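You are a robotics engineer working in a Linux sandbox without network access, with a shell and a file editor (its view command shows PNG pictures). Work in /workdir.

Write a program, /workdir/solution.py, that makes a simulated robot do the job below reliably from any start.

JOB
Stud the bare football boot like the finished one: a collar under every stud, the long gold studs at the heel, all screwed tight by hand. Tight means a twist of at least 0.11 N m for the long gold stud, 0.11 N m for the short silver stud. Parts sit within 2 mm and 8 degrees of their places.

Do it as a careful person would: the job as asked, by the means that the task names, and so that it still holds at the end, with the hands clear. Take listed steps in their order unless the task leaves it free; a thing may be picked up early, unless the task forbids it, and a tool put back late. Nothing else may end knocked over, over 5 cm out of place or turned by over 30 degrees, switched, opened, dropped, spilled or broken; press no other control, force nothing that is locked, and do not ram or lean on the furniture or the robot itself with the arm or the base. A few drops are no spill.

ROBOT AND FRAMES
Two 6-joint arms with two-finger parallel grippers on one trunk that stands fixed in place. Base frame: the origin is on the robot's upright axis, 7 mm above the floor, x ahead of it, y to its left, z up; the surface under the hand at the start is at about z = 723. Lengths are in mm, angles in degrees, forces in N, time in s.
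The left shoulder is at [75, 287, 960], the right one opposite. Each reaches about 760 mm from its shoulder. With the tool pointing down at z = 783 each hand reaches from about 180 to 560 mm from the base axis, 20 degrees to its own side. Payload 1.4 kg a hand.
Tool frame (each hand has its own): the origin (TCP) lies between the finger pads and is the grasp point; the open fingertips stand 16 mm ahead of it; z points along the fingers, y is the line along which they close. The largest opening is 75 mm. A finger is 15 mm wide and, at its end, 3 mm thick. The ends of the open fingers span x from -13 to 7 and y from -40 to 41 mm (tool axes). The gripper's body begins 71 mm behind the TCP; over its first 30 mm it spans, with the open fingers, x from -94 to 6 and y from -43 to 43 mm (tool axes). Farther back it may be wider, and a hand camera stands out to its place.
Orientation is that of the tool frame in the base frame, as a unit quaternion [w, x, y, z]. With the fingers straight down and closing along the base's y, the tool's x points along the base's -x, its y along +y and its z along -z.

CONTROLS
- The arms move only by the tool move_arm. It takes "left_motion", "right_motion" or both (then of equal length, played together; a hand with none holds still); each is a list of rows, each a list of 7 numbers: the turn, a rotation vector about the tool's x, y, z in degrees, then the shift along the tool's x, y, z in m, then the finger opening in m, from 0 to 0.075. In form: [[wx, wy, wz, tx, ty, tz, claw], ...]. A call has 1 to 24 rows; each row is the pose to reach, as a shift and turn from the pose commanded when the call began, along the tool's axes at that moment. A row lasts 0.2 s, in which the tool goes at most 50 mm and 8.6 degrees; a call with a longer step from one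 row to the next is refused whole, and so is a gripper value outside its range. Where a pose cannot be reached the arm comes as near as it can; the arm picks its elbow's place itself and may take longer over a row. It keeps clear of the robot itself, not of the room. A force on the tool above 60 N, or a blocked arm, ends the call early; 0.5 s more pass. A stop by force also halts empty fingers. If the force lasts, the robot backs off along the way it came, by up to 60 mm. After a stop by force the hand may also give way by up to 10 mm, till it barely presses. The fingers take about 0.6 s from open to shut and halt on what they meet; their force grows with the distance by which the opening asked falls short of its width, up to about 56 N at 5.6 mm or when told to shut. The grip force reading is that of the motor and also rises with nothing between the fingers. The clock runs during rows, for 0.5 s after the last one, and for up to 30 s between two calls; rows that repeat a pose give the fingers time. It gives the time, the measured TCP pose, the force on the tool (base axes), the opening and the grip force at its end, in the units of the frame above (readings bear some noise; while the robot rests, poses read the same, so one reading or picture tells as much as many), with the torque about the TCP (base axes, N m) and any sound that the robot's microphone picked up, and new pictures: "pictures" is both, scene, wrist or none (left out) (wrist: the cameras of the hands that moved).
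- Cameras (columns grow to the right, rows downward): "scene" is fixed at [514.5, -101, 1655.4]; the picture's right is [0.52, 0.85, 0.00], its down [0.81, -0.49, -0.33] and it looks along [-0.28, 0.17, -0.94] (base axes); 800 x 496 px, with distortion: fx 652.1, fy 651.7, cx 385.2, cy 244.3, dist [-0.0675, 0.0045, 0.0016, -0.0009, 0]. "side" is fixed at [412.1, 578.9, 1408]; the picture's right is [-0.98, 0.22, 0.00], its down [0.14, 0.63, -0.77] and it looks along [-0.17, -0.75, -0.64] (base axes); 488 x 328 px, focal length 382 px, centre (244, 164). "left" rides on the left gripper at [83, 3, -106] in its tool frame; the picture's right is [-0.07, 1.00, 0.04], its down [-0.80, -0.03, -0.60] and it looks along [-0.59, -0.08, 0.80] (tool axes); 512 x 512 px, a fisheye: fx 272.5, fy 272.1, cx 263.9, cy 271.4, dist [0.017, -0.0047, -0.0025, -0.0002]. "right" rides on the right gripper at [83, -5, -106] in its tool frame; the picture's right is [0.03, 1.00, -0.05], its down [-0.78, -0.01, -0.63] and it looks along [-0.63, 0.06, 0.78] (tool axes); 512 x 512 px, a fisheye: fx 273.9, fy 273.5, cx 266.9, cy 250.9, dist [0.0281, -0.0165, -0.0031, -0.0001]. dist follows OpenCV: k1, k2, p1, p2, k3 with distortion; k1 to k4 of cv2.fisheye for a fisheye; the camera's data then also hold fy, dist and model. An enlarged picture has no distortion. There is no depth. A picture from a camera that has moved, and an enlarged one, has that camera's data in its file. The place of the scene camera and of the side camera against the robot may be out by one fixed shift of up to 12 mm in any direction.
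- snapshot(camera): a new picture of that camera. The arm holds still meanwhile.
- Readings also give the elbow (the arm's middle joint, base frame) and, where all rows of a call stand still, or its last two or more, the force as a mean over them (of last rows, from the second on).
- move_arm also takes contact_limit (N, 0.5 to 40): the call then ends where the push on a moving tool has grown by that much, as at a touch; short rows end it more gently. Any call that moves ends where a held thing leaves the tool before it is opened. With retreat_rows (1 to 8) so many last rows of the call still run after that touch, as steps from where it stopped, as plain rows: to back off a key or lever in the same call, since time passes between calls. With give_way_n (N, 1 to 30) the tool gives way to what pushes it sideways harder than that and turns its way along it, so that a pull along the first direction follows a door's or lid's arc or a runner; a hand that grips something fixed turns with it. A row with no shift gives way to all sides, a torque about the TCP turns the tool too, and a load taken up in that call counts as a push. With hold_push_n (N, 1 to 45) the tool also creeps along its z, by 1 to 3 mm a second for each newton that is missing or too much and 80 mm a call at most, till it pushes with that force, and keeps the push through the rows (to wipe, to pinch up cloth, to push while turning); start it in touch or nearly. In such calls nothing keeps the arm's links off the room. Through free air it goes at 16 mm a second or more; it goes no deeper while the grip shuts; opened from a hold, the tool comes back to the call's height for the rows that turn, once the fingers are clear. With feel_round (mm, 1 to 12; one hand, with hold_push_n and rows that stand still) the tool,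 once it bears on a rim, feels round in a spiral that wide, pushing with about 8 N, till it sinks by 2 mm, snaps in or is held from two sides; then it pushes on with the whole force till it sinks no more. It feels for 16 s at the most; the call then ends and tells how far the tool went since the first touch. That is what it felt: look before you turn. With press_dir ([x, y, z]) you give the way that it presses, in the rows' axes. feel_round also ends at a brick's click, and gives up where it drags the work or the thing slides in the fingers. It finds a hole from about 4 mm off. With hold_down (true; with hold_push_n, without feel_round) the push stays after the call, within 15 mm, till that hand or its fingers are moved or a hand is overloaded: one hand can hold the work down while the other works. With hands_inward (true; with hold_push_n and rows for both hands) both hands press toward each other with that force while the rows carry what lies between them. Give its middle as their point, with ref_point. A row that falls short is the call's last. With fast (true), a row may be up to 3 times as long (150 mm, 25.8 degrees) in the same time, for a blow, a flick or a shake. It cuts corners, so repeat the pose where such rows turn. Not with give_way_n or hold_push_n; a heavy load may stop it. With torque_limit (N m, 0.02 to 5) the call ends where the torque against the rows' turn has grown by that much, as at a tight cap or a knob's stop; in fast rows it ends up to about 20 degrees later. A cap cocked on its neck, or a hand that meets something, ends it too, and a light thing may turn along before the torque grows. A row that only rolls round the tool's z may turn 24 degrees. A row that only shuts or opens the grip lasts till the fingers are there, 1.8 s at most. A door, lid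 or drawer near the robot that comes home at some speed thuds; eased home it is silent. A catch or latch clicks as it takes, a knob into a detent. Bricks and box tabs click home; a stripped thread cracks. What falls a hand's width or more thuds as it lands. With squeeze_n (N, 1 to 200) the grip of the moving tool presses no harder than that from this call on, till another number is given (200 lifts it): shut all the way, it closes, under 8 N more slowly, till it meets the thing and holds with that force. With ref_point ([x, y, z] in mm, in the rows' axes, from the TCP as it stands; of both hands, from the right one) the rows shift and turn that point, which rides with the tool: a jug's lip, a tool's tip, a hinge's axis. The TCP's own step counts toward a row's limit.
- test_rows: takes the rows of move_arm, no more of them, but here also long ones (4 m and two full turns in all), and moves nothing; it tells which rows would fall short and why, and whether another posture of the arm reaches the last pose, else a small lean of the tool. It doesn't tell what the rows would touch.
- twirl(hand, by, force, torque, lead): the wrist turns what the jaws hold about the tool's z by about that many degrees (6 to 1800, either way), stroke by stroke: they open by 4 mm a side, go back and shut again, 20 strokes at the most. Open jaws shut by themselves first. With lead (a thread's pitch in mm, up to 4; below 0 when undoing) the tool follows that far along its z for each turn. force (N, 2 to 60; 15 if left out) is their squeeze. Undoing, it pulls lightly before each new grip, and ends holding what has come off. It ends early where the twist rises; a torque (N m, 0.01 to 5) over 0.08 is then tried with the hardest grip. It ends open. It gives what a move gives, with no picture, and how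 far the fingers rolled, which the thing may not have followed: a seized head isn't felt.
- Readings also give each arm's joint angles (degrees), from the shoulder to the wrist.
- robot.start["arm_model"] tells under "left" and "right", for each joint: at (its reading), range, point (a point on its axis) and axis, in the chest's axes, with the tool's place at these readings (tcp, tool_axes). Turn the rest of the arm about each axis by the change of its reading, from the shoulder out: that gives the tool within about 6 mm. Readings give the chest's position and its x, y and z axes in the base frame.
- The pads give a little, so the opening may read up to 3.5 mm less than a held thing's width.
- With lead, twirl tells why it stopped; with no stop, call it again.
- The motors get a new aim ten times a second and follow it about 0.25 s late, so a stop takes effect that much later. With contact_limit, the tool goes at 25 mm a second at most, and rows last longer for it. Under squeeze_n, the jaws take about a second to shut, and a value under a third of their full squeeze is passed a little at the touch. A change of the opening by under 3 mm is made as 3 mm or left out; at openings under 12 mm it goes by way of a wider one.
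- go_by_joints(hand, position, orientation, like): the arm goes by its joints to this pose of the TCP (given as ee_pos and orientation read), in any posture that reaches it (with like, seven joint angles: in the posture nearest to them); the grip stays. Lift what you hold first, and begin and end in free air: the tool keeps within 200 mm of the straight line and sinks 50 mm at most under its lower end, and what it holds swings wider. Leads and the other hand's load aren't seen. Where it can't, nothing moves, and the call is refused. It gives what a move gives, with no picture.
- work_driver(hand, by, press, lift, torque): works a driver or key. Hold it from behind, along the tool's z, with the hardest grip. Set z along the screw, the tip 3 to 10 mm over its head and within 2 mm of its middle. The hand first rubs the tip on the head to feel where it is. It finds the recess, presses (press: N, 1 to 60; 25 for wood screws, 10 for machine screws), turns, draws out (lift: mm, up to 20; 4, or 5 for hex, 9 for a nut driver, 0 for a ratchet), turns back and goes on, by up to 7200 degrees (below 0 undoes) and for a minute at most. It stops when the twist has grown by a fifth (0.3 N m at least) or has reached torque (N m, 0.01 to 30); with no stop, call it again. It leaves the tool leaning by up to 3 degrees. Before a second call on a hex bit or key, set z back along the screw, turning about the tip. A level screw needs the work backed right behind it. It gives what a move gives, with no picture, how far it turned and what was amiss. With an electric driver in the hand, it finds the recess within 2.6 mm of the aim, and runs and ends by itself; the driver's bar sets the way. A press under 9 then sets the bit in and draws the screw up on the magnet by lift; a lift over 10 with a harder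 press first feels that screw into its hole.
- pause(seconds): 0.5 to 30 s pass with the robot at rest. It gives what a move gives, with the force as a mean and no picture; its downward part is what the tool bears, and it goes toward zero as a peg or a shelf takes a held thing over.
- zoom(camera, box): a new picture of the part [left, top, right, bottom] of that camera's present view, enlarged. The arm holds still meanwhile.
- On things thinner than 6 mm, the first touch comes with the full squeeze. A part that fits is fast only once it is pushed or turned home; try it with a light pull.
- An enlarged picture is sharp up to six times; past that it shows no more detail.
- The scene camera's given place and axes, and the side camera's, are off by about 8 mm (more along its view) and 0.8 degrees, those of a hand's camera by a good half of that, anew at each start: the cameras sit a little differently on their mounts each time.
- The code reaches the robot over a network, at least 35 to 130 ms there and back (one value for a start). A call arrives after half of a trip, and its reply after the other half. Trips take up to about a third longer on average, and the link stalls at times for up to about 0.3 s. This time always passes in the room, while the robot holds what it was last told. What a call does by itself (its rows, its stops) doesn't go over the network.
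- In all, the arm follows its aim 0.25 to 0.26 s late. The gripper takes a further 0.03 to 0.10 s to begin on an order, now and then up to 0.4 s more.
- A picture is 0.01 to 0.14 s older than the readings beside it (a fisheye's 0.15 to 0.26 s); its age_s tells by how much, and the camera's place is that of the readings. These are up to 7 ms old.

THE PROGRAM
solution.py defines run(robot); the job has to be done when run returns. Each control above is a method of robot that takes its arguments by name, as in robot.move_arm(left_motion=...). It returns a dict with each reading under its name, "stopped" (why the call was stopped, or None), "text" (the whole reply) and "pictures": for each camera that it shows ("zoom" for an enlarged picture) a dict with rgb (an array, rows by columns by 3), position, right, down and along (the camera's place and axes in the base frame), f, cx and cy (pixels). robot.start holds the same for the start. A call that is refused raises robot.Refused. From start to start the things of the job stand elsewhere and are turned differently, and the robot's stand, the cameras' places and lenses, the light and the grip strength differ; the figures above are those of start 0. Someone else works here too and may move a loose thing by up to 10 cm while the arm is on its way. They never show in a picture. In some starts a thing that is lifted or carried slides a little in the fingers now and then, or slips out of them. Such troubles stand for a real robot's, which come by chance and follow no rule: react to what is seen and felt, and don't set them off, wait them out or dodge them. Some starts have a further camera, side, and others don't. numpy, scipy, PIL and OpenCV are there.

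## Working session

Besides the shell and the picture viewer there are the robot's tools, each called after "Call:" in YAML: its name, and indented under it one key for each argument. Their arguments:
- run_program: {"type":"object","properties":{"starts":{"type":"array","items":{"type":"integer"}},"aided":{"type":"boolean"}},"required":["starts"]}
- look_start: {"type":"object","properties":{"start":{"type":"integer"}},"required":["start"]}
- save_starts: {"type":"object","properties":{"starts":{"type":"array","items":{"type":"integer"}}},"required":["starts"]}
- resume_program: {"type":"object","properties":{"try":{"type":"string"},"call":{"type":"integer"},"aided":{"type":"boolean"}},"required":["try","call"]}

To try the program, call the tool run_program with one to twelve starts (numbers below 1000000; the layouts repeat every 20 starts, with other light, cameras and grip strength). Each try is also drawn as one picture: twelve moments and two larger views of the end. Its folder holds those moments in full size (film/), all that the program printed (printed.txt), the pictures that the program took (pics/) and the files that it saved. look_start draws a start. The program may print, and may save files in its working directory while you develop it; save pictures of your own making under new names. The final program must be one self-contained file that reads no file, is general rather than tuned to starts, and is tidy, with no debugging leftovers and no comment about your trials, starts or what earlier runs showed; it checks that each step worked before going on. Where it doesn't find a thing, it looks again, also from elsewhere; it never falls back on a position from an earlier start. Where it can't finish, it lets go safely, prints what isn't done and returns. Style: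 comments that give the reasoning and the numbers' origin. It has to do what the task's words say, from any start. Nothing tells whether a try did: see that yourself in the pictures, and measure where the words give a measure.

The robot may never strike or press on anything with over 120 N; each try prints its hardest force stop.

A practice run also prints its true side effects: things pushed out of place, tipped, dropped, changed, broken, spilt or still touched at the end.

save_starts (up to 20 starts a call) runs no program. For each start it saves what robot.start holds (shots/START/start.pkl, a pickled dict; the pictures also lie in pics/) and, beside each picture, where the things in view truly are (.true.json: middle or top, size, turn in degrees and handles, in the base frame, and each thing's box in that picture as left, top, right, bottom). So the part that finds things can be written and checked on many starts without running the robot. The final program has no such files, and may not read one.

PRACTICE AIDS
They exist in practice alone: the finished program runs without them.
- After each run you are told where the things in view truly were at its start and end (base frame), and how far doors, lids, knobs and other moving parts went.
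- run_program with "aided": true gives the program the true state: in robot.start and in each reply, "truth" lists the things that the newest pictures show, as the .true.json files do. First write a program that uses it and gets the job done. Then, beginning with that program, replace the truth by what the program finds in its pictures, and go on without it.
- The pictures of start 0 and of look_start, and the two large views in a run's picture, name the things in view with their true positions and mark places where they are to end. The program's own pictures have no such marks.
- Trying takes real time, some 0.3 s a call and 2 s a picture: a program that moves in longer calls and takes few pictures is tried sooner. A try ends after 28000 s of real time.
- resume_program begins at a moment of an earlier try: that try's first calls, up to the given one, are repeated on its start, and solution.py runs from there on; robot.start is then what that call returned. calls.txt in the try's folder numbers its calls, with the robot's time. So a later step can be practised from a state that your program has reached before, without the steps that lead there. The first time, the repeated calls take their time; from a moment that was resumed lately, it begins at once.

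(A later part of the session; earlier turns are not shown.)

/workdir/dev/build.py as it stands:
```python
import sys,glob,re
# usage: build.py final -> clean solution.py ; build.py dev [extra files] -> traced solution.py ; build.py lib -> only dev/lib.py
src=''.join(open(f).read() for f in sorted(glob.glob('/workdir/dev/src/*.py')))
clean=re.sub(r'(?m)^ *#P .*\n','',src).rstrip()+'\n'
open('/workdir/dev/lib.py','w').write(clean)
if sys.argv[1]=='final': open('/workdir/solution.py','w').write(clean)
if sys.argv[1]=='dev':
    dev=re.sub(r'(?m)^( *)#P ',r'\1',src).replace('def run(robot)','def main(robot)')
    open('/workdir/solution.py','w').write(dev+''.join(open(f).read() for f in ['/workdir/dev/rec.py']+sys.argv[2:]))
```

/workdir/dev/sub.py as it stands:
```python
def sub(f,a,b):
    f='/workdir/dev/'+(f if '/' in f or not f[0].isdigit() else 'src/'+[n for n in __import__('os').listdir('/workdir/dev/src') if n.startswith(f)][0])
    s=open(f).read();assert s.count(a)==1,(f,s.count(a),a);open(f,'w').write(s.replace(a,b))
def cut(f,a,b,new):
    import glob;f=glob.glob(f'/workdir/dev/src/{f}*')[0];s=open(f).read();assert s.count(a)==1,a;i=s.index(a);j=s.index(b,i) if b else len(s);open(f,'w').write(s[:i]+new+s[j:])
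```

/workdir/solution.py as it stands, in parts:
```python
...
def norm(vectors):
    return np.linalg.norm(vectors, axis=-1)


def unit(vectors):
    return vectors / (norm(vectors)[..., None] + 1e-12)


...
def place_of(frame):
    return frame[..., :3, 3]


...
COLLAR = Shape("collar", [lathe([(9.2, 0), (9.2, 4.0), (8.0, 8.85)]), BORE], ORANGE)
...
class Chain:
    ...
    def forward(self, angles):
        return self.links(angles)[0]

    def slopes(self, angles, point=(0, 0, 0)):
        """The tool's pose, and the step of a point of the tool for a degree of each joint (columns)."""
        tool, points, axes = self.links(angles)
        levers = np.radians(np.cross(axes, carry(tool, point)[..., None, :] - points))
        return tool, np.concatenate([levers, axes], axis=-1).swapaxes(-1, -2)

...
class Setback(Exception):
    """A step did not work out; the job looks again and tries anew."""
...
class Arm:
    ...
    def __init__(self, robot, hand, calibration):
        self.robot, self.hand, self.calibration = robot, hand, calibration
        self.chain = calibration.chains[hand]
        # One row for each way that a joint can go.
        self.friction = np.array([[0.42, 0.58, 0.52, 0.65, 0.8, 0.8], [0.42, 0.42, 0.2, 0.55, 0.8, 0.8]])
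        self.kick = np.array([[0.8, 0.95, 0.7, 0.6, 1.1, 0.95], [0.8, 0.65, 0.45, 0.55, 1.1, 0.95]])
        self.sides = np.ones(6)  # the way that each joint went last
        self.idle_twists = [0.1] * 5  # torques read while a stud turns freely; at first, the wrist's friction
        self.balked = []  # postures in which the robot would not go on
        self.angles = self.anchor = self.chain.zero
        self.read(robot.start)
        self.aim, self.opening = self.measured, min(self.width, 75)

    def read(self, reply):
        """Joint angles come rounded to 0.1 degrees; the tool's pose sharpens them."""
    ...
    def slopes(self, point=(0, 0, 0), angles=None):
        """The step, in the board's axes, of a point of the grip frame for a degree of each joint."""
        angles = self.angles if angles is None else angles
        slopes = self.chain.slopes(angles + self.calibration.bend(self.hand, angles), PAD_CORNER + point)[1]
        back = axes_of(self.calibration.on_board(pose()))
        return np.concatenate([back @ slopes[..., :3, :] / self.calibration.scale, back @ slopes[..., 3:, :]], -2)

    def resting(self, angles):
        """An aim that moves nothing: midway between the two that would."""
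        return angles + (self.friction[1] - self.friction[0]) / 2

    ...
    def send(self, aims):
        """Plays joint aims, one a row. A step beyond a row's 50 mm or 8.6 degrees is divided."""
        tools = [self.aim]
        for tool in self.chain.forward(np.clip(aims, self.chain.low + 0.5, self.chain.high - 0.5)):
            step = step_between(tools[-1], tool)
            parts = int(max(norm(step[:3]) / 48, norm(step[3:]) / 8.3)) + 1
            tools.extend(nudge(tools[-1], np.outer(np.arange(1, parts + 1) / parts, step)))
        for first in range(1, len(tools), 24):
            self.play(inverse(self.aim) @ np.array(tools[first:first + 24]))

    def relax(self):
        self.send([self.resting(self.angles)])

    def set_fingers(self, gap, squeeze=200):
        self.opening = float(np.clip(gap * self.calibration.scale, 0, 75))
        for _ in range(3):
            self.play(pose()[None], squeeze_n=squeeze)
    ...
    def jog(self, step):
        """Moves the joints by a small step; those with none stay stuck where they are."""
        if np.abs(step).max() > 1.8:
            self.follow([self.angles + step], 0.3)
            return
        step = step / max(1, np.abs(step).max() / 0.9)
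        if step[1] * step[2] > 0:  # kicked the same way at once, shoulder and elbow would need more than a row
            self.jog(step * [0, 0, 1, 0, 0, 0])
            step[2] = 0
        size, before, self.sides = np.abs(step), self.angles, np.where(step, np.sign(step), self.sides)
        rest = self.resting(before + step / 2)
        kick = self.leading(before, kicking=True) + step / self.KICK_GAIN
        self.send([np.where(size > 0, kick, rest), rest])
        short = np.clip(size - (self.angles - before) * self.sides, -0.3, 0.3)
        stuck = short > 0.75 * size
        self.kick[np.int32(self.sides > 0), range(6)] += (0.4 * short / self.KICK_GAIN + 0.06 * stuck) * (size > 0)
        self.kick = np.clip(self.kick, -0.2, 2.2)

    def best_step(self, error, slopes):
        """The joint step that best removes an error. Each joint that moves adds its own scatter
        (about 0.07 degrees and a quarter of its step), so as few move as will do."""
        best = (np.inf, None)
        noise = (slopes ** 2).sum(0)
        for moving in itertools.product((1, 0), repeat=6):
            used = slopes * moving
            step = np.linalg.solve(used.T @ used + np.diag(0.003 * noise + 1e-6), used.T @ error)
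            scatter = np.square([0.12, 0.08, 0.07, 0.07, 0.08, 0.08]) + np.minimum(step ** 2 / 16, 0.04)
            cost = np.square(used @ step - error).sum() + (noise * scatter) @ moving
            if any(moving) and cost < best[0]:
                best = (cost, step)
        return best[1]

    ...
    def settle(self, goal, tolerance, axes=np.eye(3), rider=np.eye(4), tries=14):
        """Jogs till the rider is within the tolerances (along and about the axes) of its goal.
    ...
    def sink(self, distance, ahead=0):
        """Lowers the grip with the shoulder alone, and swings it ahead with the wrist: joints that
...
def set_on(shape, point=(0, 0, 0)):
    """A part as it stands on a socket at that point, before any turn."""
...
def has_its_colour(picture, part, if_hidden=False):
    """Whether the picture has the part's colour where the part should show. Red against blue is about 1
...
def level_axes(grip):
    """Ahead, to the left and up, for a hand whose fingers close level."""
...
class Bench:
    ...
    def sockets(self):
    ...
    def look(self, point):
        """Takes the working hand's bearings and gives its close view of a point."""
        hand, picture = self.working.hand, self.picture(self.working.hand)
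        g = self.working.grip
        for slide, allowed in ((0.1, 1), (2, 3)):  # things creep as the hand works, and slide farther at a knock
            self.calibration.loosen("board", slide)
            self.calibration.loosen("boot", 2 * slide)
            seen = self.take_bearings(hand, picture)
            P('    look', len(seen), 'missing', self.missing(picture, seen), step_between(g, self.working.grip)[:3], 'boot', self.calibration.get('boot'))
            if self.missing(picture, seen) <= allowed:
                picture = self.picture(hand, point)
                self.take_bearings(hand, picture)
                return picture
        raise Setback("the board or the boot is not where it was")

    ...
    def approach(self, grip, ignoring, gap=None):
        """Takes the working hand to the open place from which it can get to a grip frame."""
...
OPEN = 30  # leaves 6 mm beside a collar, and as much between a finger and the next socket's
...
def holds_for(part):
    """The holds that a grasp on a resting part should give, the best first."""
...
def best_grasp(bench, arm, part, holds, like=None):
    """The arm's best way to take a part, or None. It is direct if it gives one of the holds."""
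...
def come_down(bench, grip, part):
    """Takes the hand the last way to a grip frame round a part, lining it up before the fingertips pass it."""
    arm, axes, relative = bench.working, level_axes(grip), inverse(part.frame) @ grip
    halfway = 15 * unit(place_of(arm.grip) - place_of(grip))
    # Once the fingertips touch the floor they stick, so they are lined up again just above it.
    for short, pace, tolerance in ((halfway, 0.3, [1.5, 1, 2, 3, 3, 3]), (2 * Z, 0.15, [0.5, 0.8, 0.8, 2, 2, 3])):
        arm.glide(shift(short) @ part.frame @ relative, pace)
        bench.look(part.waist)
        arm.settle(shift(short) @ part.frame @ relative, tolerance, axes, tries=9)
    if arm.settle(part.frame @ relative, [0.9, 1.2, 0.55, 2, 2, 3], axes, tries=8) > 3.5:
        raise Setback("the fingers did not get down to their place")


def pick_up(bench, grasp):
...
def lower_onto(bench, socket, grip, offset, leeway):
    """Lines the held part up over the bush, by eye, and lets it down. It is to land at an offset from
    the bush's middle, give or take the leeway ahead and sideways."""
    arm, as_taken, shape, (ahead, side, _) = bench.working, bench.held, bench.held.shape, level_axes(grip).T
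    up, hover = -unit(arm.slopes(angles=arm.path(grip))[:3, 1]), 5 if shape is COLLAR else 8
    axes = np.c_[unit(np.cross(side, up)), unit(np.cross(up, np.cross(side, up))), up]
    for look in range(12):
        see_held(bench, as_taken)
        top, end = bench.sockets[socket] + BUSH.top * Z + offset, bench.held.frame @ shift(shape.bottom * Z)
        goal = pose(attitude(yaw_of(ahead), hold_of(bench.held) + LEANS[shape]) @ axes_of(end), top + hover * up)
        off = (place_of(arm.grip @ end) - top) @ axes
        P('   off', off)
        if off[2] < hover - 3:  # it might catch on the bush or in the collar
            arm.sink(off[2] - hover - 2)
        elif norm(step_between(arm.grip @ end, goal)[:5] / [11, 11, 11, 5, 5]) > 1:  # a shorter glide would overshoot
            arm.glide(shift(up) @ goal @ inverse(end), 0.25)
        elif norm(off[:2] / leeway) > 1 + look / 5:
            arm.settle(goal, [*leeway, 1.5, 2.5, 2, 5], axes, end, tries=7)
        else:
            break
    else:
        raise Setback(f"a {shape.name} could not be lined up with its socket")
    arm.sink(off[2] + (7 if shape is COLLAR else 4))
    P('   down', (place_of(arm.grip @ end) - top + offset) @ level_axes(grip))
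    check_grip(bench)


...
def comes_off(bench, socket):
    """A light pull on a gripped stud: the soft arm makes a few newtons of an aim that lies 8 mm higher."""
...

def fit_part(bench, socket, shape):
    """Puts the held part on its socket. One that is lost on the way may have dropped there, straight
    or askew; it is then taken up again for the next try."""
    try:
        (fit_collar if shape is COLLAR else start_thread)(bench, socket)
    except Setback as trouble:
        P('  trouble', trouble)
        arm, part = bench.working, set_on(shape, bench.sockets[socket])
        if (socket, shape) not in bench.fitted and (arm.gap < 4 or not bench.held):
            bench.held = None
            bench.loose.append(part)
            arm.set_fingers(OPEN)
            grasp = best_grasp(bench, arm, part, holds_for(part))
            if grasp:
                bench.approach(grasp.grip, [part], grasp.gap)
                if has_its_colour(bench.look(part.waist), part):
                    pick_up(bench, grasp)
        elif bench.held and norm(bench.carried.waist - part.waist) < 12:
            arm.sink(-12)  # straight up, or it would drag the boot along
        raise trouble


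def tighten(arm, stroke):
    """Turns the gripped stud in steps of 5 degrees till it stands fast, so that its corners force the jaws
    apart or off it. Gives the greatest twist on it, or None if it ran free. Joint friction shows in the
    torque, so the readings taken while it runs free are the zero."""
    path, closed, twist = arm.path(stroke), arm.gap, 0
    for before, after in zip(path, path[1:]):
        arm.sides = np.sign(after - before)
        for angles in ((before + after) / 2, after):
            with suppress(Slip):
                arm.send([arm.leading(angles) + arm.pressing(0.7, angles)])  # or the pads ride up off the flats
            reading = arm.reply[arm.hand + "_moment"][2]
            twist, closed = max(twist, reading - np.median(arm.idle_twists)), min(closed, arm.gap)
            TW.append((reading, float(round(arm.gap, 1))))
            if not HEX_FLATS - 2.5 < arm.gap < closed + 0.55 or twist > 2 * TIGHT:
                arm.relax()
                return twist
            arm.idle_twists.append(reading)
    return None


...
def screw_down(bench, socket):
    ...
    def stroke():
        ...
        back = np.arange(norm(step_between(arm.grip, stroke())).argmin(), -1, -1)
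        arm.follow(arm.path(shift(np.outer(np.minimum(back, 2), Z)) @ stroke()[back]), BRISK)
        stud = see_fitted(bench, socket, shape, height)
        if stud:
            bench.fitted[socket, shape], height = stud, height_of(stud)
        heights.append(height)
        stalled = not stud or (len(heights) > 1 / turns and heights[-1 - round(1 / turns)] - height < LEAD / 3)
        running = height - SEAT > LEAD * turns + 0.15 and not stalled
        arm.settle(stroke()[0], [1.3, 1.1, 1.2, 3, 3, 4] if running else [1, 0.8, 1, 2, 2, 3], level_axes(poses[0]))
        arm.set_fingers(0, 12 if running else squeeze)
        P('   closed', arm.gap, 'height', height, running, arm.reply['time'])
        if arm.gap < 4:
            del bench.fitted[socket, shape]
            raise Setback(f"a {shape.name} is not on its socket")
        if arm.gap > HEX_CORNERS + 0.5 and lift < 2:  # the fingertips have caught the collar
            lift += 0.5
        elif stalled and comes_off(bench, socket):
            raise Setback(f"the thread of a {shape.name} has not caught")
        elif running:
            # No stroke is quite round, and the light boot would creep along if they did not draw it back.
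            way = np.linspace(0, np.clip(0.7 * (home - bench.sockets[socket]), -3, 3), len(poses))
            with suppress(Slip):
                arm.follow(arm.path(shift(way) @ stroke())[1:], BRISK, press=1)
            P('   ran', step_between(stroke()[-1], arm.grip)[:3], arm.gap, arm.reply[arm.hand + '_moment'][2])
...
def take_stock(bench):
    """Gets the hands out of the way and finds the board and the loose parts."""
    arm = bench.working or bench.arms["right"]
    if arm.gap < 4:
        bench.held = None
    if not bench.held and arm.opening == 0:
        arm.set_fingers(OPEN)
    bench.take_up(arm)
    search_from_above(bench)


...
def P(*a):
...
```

```bash
cd /workdir && cp -r dev/src /tmp/src_before_042 && cat > /tmp/ed.py <<'EOF'
from sub import *
# 1, 2
sub('50','''        self.sides = np.ones(6)  # the way that each joint went last
''','''        self.sides = np.ones(6)  # the way that each joint went last
        self.stray = np.zeros(6)  # what the wander of the robot's own aim adds to each joint just now
''')
sub('50','''    def resting(self, angles):
''','''    def wander(self):
        """The robot's own aim wanders by some 0.7 mm and 0.2 degrees. This is what that does to the
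        joints where it moves the elbow most; in a stretched arm, by a whole degree."""
        effects = np.linalg.inv(self.chain.slopes(self.angles)[1]) * np.repeat([0.7, 0.2], 3)
        return effects @ unit(effects[2])

    def resting(self, angles):
''')
sub('50','''        tools = [self.aim]
        for tool in self.chain.forward(np.clip(aims, self.chain.low + 0.5, self.chain.high - 0.5)):
''','''        tools, aims = [self.aim], np.clip(aims - self.stray, self.chain.low + 0.5, self.chain.high - 0.5)
        self.stray *= 0.85 ** len(aims)  # the wander lasts for some six rows
        for tool in self.chain.forward(aims):
''')
sub('50','''    def relax(self):
''','''    def wait(self):
        """Lets the arm and the fingers come to rest; a picture is up to 0.26 s older than the readings."""
        self.read(self.robot.pause(seconds=0.5))

    def relax(self):
''')
sub('50','''        short = np.clip(size - (self.angles - before) * self.sides, -0.3, 0.3)
''','''        moved, wander = self.angles - before, self.wander()
        self.stray += 0.7 * wander * wander[2] / (wander[2] ** 2 + 0.3 ** 2) * (moved - step)[2]
        short = np.clip(size - moved * self.sides, -0.3, 0.3)
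''')
sub('50','''        noise = (slopes ** 2).sum(0)
''','''        noise, least = (slopes ** 2).sum(0), [0.12, 0.08, max(0.07, 0.3 * self.wander()[2]), 0.07, 0.08, 0.08]
''')
sub('50','np.square([0.12, 0.08, 0.07, 0.07, 0.08, 0.08]) +','np.square(least) +')
sub('70','''        hand, picture = self.working.hand, self.picture(self.working.hand)
''','''        self.working.wait()
        hand, picture = self.working.hand, self.picture(self.working.hand)
''')
# 3
sub('90','''        if off[2] < hover - 3:  # it might''','''        if shape is not COLLAR and off[2] < 2.2 and norm(off[:2]) < 2.5:  # the thread may have it already
            break
        if off[2] < hover - 3:  # it might''')
# 4
cut('90','def fit_part(bench','def tighten(','''def retrieve_collar(bench, socket):
    """Takes a lost collar up again if it has dropped on its socket, straight or askew."""
    arm, collar = bench.working, set_on(COLLAR, bench.sockets[socket])
    bench.loose.append(collar)
    arm.set_fingers(OPEN)
    grasp = best_grasp(bench, arm, collar, holds_for(collar))
    if grasp:
        bench.approach(grasp.grip, [collar], grasp.gap)
        if has_its_colour(bench.look(collar.waist), collar):
            pick_up(bench, grasp)


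def back_off(bench, socket, shape):
    """Frees the hand after a part failed to go on, so that it does not drag the boot along."""
    arm, part = bench.working, set_on(shape, bench.sockets[socket])
    arm.wait()
    near, held = norm(place_of(arm.grip) - part.waist) < 20, bench.held and arm.gap > 4
    if near and shape is not COLLAR:  # its thread may have caught all the same
        bench.fitted[socket, shape], bench.held = bench.carried if held else part, None
        held = held and comes_off(bench, socket)
    if not held:
        bench.held = None
        if shape is COLLAR:
            retrieve_collar(bench, socket)
    elif near:
        arm.sink(-12)


def fit_part(bench, socket, shape):
    try:
        (fit_collar if shape is COLLAR else start_thread)(bench, socket)
    except Setback as trouble:
        #P P('  trouble', trouble)
        if (socket, shape) not in bench.fitted:
            back_off(bench, socket, shape)
        raise trouble


''')
# 5
sub('90','''        arm.settle(stroke()[0], [1.3, 1.1, 1.2, 3, 3, 4] if running else [1, 0.8, 1, 2, 2, 3], level_axes(poses[0]))
''','''        tolerance = [1.3, 1.1, 1.2, 3, 3, 4] if running else [1, 0.8, 1, 2, 2, 3]
        if arm.settle(stroke()[0], tolerance, level_axes(poses[0])) > 2:
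            heights.pop()
            continue
''')
sub('90','''        if arm.gap < 4:
            del bench.fitted[socket, shape]
            raise Setback(f"a {shape.name} is not on its socket")
''','''        if arm.gap < 4:
            if not stud:
                del bench.fitted[socket, shape]
            raise Setback(f"the fingers found no {shape.name} on its socket")
''')
# 6
sub('85','''    if arm.settle(part.frame @ relative, [0.9, 1.2, 0.55, 2, 2, 3], axes, tries=8) > 3.5:
''','''    arm.settle(part.frame @ relative, [0.9, 1.2, 0.55, 2, 2, 3], axes, tries=8)
    if arm.settle(part.frame @ relative, [1.4, 1.8, 1.3, 3, 3, 4.5], axes, tries=8) > 2.5:  # this will still do
''')
# 7
sub('95','''    arm = bench.working or bench.arms["right"]
    if arm.gap < 4:''','''    arm = bench.working or bench.arms["right"]
    arm.wait()
    if arm.gap < 4:''')
EOF
dev/py /tmp/ed.py && python3 dev/build.py dev && python3 -m py_compile solution.py && head -40 dev/src/10_* && cat dev/src/60_*
```

```text
import itertools
from collections import Counter, namedtuple
from contextlib import suppress

import cv2
import numpy as np
from scipy.spatial import ConvexHull
from scipy.spatial.transform import Rotation

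# ---------------------------------------------------------------------------------------------
# Poses. Lengths are mm and angles degrees; every function also takes arrays of its arguments.
# ---------------------------------------------------------------------------------------------

X, Y, Z = np.eye(3)


def norm(vectors):
    return np.linalg.norm(vectors, axis=-1)


def unit(vectors):
    return vectors / (norm(vectors)[..., None] + 1e-12)


def grid(*ranges):
    return [values.ravel() for values in np.meshgrid(*ranges, indexing="ij")]


def turn(vector):
    """The rotation matrix of a rotation vector."""
    vector = np.array(vector, float)
    return Rotation.from_rotvec(np.radians(vector).reshape(-1, 3)).as_matrix().reshape(vector.shape + (3,))


def about(axis, angle):
    return turn(np.multiply.outer(angle, axis))


def turn_of(matrix):
    """The rotation vector of a rotation matrix."""
# ---------------------------------------------------------------------------------------------
# Keeping clear of things
# ---------------------------------------------------------------------------------------------


def box(xs, ys, zs, rounding=0.0):
    """An upright obstacle as one row: middle, half sizes, the radius of its upright edges."""
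    bounds = np.array([xs, ys, zs], float)
    return np.r_[bounds.mean(1), np.ptp(bounds, axis=1) / 2 - [rounding, rounding, 0], rounding]


def post(point, radius, low, high):
    return np.r_[point[:2], (low + high) / 2, 0, 0, (high - low) / 2, radius]


def distances(points, boxes):
    """From each point to each box; below zero inside."""
    beyond = np.abs(points[..., None, :] - boxes[:, :3]) - boxes[:, 3:6]
    across = (np.hypot(np.maximum(beyond[..., 0], 0), np.maximum(beyond[..., 1], 0))
              + np.minimum(np.maximum(beyond[..., 0], beyond[..., 1]), 0) - boxes[:, 6])
    return (np.hypot(np.maximum(across, 0), np.maximum(beyond[..., 2], 0))
            + np.minimum(np.maximum(across, beyond[..., 2]), 0))


BOARD = box((-140.5, 140.5), (-309.5, 309.5), (-40, 0), 8)
RACK = box((-95.5, -69.5), (-302, -37), (-40, 12))
TABLE = box((-260, 900), (-900, 900), (-300, TABLE_Z))
BOOT = np.array([box((35, 111), (-165, -17), (66, 146), 34), box((24, 122), (-247, -120), (90, 146), 46),
                 box((37, 109), (-274, -190), (106, 146), 35), *(post(at, 11.5, 140, at[2]) for at in SOCKETS)])
STAND = np.array([box((19, 127), (-216, -28), (-40, 9), 16), post([73, -75], 26, 0, 90)])
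TO_FINISHED = np.r_[0, 305.0, np.zeros(5)]
BARE_BOOT = np.vstack([BOOT, STAND, *(post(socket, 4.7, 140, socket[2] + BUSH.top) for socket in SOCKETS)])
FIXTURES = np.vstack([
    TABLE, BOARD, RACK, BOOT + TO_FINISHED, STAND + TO_FINISHED,
    *(post(socket, 9.2, 140, socket[2] + COLLAR.top + GOLD.top) for socket in FINISHED_SOCKETS),
    *(post(peg, 7, 0, 11) for peg in PEGS),
    box((-2000, 2000), (-1200, -590), (-900, 2000)),  # the wall beside the table
    box((190, 900), (-900, 900), (300, 2000))])  # the cabinet over it
# In the base frame: the zones round the shoulder plate, its pole and the arms' feet that the robot keeps out of.
TRUNK = np.array([box((-300, 177), (-460, 460), (0, 872)), box((-300, 60), (-90, 90), (0, 2000)),
                  post([60, 300], 100, 0, 960), post([60, -300], 100, 0, 960)])


def hand_balls(gap):
    """Balls that cover the hand, in the grip frame: rows of x, y, z and radius."""
    balls = []
    # A finger's sections: how far back, its two edges and its thickness there.
    for z, near, far, thick in ((0, 0, -13.5, 3), (-6, 0.8, -19, 4), (-14, 1.8, -26, 5), (-24, 3, -35, 6),
                                (-37, 5, -47, 8), (-52, 9, -62, 14), (-61, 9, -78, 16), (-68, 9, -97, 18)):
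        for x in np.linspace(near, far, int((near - far) / (5 - z / 4)) + 2):
            balls += [(x, side * (gap / 2 + y), z, 0) for side in (1, -1) for y in (0, thick)]
    balls += [(x, y, -100, 18) for x in (-87, -62, -37, -12) for y in (-36, -12, 12, 36)]  # the body
    balls += [(-50, 0, z, 34) for z in (-135, -165, -195)]  # its motor
    balls += [(x, 0, -133, 8) for x in range(0, 80, 12)] + [(87, 0, -133, 17)]  # the camera on its stalk
    balls = np.array(balls, float)
    balls[:, 3] += 0.025 * norm(balls[:, :3])  # the hand may lean by a degree and a half
    return balls


class Space:
    """The room that one arm has among the fixtures, the loose things and the other arm."""

    TRAVEL_ROOM = 16  # a moving arm strays up to 10 mm from its path
    SLOW_ROOM = 8  # and half of that as it eases in and out
    LEAST_ROOM = 1.5  # guided by its camera, the hand is good to a millimetre

    def __init__(self, arm, gap, held, things, other, posture):
        self.arm, self.calibration = arm, arm.calibration
        boxes = [FIXTURES, np.c_[carry(self.calibration.boot(), BARE_BOOT[:, :3]), BARE_BOOT[:, 3:]]]
        for thing in things:
            for solid in thing.shape.solids:
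                corners = carry(thing.frame, solid.ends.reshape(-1, 3))
                low, high = corners.min(0), corners.max(0)
                boxes.append(post((low + high) / 2, norm((corners - (low + high) / 2)[:, :2]).max(), low[2], high[2]))
        self.boxes = np.vstack(boxes).astype(np.float32)
        self.hand = hand_balls(gap * self.calibration.scale) / self.calibration.scale
        if held:
            self.hand = np.vstack([self.hand, *([*carry(held.frame, z * Z), 3] for z in (held.shape.bottom + 3, 3))])
        outer, grip = hand_balls(other.width)[::4] / self.calibration.scale, self.calibration.grip(other.hand, posture)
        self.other = np.vstack([self.arm_balls(other, posture), np.c_[carry(grip, outer[:, :3]), outer[:, 3] + 25]])

    def arm_balls(self, arm, angles):
        """Balls along the upper arm, the forearm and the wrist."""
        _, points, _ = arm.chain.links(angles + self.calibration.bend(arm.hand, angles))
        joints = carry(self.calibration.on_board(pose()), points / self.calibration.scale)
        shares = [(1, 0), (1, 0.3), (1, 0.6), (2, 0), (2, 0.25), (2, 0.5), (2, 0.75), (3, 0), (4, 0), (5, 0)]
        middles = np.stack([joints[..., k, :] * (1 - part) + joints[..., min(k + 1, 5), :] * part
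                            for k, part in shares], -2)
        return np.concatenate([middles, np.full(middles.shape[:-1] + (1,), 52.0)], -1)

    @staticmethod
    def room_among(points, radii, boxes):
        room = np.full(len(points), 60.0)
        low, high = points.min(1) - radii.max(), points.max(1) + radii.max()
        for row in boxes:
            half = row[3:6] + [row[6], row[6], 0]
            near = np.maximum(low - row[:3] - half, row[:3] - half - high).max(1) < room
            if near.any():
                room[near] = np.minimum(room[near], (distances(points[near], row[None])[..., 0] - radii).min(1))
        return room

    def hand_room(self, grips):
        """The gap between the hand and the nearest thing, for each of the grip frames."""
        # The fingertips are meant to come down to the floor, so they count as 3 mm higher.
        points = carry(grips, self.hand[:, :3]) + np.outer(np.interp(self.hand[:, 2], [-14, 0], [0, 3]), Z)
        return self.room_among(np.float32(points), np.float32(self.hand[:, 3]), self.boxes)

    def room(self, angles):
        """The gap between the whole arm and the nearest thing, for each row of joint angles."""
        room, real = np.full(len(angles), -np.inf), np.isfinite(angles[:, 0])
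        if real.any():
            grips, limbs = self.calibration.grip(self.arm.hand, angles[real]), self.arm_balls(self.arm, angles[real])
            coarse = self.hand[(self.hand[:, 3] > 8) | (self.hand[:, 2] == 0)]
            points = np.concatenate([limbs[..., :3], carry(grips, coarse[:, :3])], 1)
            radii = np.r_[limbs[0, :, 3], coarse[:, 3]]
            counted = np.r_[limbs[0, :, 3], coarse[:, 3] * (coarse[:, 0] < 0)]  # the robot takes the camera for a point
            on_base = carry(self.calibration.on_base(pose()), points * self.calibration.scale)
            to_other = norm(points[:, :, None] - self.other[:, :3]) - radii[:, None] - self.other[:, 3]
            to_own = norm(points[:, 8:, None] - points[:, None, :3]) - radii[8:, None] - 72  # hand to upper arm
            room[real] = np.min([self.hand_room(grips), self.room_among(limbs[..., :3], limbs[0, :, 3], self.boxes),
                                 self.room_among(on_base[:, 5:], counted[5:], TRUNK),
                                 to_other.min((1, 2)) - 15, to_own.min((1, 2))], 0)
        return room

    def passable(self, start, goal, needed):
        count = int(np.abs(goal - start) @ [9, 9, 7, 4, 4, 2] / 14) + 2  # mm a degree, so a test each 14 mm at most
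        return self.room(np.linspace(start, goal, count)).min() >= needed

    def route(self, goal, random):
        """Joint angles to go through to the goal: straight if that is clear, else by way of two
        random trees that grow from both ends till they meet."""
        start = self.arm.angles
        needed = min(self.TRAVEL_ROOM, self.room(np.array([start, goal])).min() - 1)
        if self.passable(start, goal, needed):
            return [goal]
        trees = [[[start]], [[goal]]]
        for attempt in range(1500):
            grown, facing = trees[attempt % 2], trees[1 - attempt % 2]
            guess = start + (goal - start) * random.random() + random.normal([0, -12, -5, 0, 0, 0], 10 + attempt / 20)
            guess = np.clip(guess, self.arm.chain.low + [6, 6, 30, 6, 20, 6], self.arm.chain.high - [6, 6, 25, 6, 20, 6])
            branch = min(grown, key=lambda path: norm(path[-1] - guess))
            guess = branch[-1] + (guess - branch[-1]) * min(1, 35 / norm(guess - branch[-1]))
            if not self.passable(branch[-1], guess, needed):
                continue
            grown.append(branch + [guess])
            partner = min(facing, key=lambda path: norm(path[-1] - guess))
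            if self.passable(guess, partner[-1], needed):
                path = (grown[-1] + partner[::-1])[::-1 if attempt % 2 else 1]
                for k in range(len(path) - 2, 0, -1):
                    if self.passable(path[k - 1], path[k + 1], needed):
                        del path[k]
                return path[1:]
        raise Setback(f"no clear way was found for the {self.arm.hand} arm")

    def way_out(self, grips):
        """For each grip frame, the best short straight shift that gets the hand into the open, and
        the room that it has there."""
        best, shifts = np.full(len(grips), -np.inf), np.tile(20 * Z, (len(grips), 1))
        tight = np.minimum(self.hand_room(grips), 3) - 0.5
        for back, out in ((0, 0), (1, 0), (0, 1), (0, 2.5), (0, -1)):
            open_ = np.nonzero(best < self.TRAVEL_ROOM)[0]
            way = 36 * unit(Z - back * grips[open_, :3, 2] - out * X)
            room = self.room(self.arm.solve(shift(way) @ grips[open_]))
            for share in (0.15, 0.5):
                room[self.hand_room(shift(share * way) @ grips[open_]) < tight[open_] + 4 * share] = -np.inf
            better = room > best[open_]
            best[open_[better]], shifts[open_[better]] = room[better], way[better]
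            if (best >= self.TRAVEL_ROOM).all():
                break
        return shifts, best

    def access(self, grips, spare=2):
        """The room at each grip frame that the arm can get to from the open; 0 for the others."""
        angles, free = np.full((len(grips), 6), np.nan), self.hand_room(grips) > self.LEAST_ROOM
        if free.any():
            angles[free] = self.arm.solve(grips[free], spare)
        room = self.room(angles)
        free = room > self.LEAST_ROOM
        for posture in self.arm.balked:
            free &= np.abs(angles - posture).max(1) > 6
        if free.any():
            free[free] = self.way_out(grips[free])[1] > self.SLOW_ROOM
        return np.where(free, room, 0)
```

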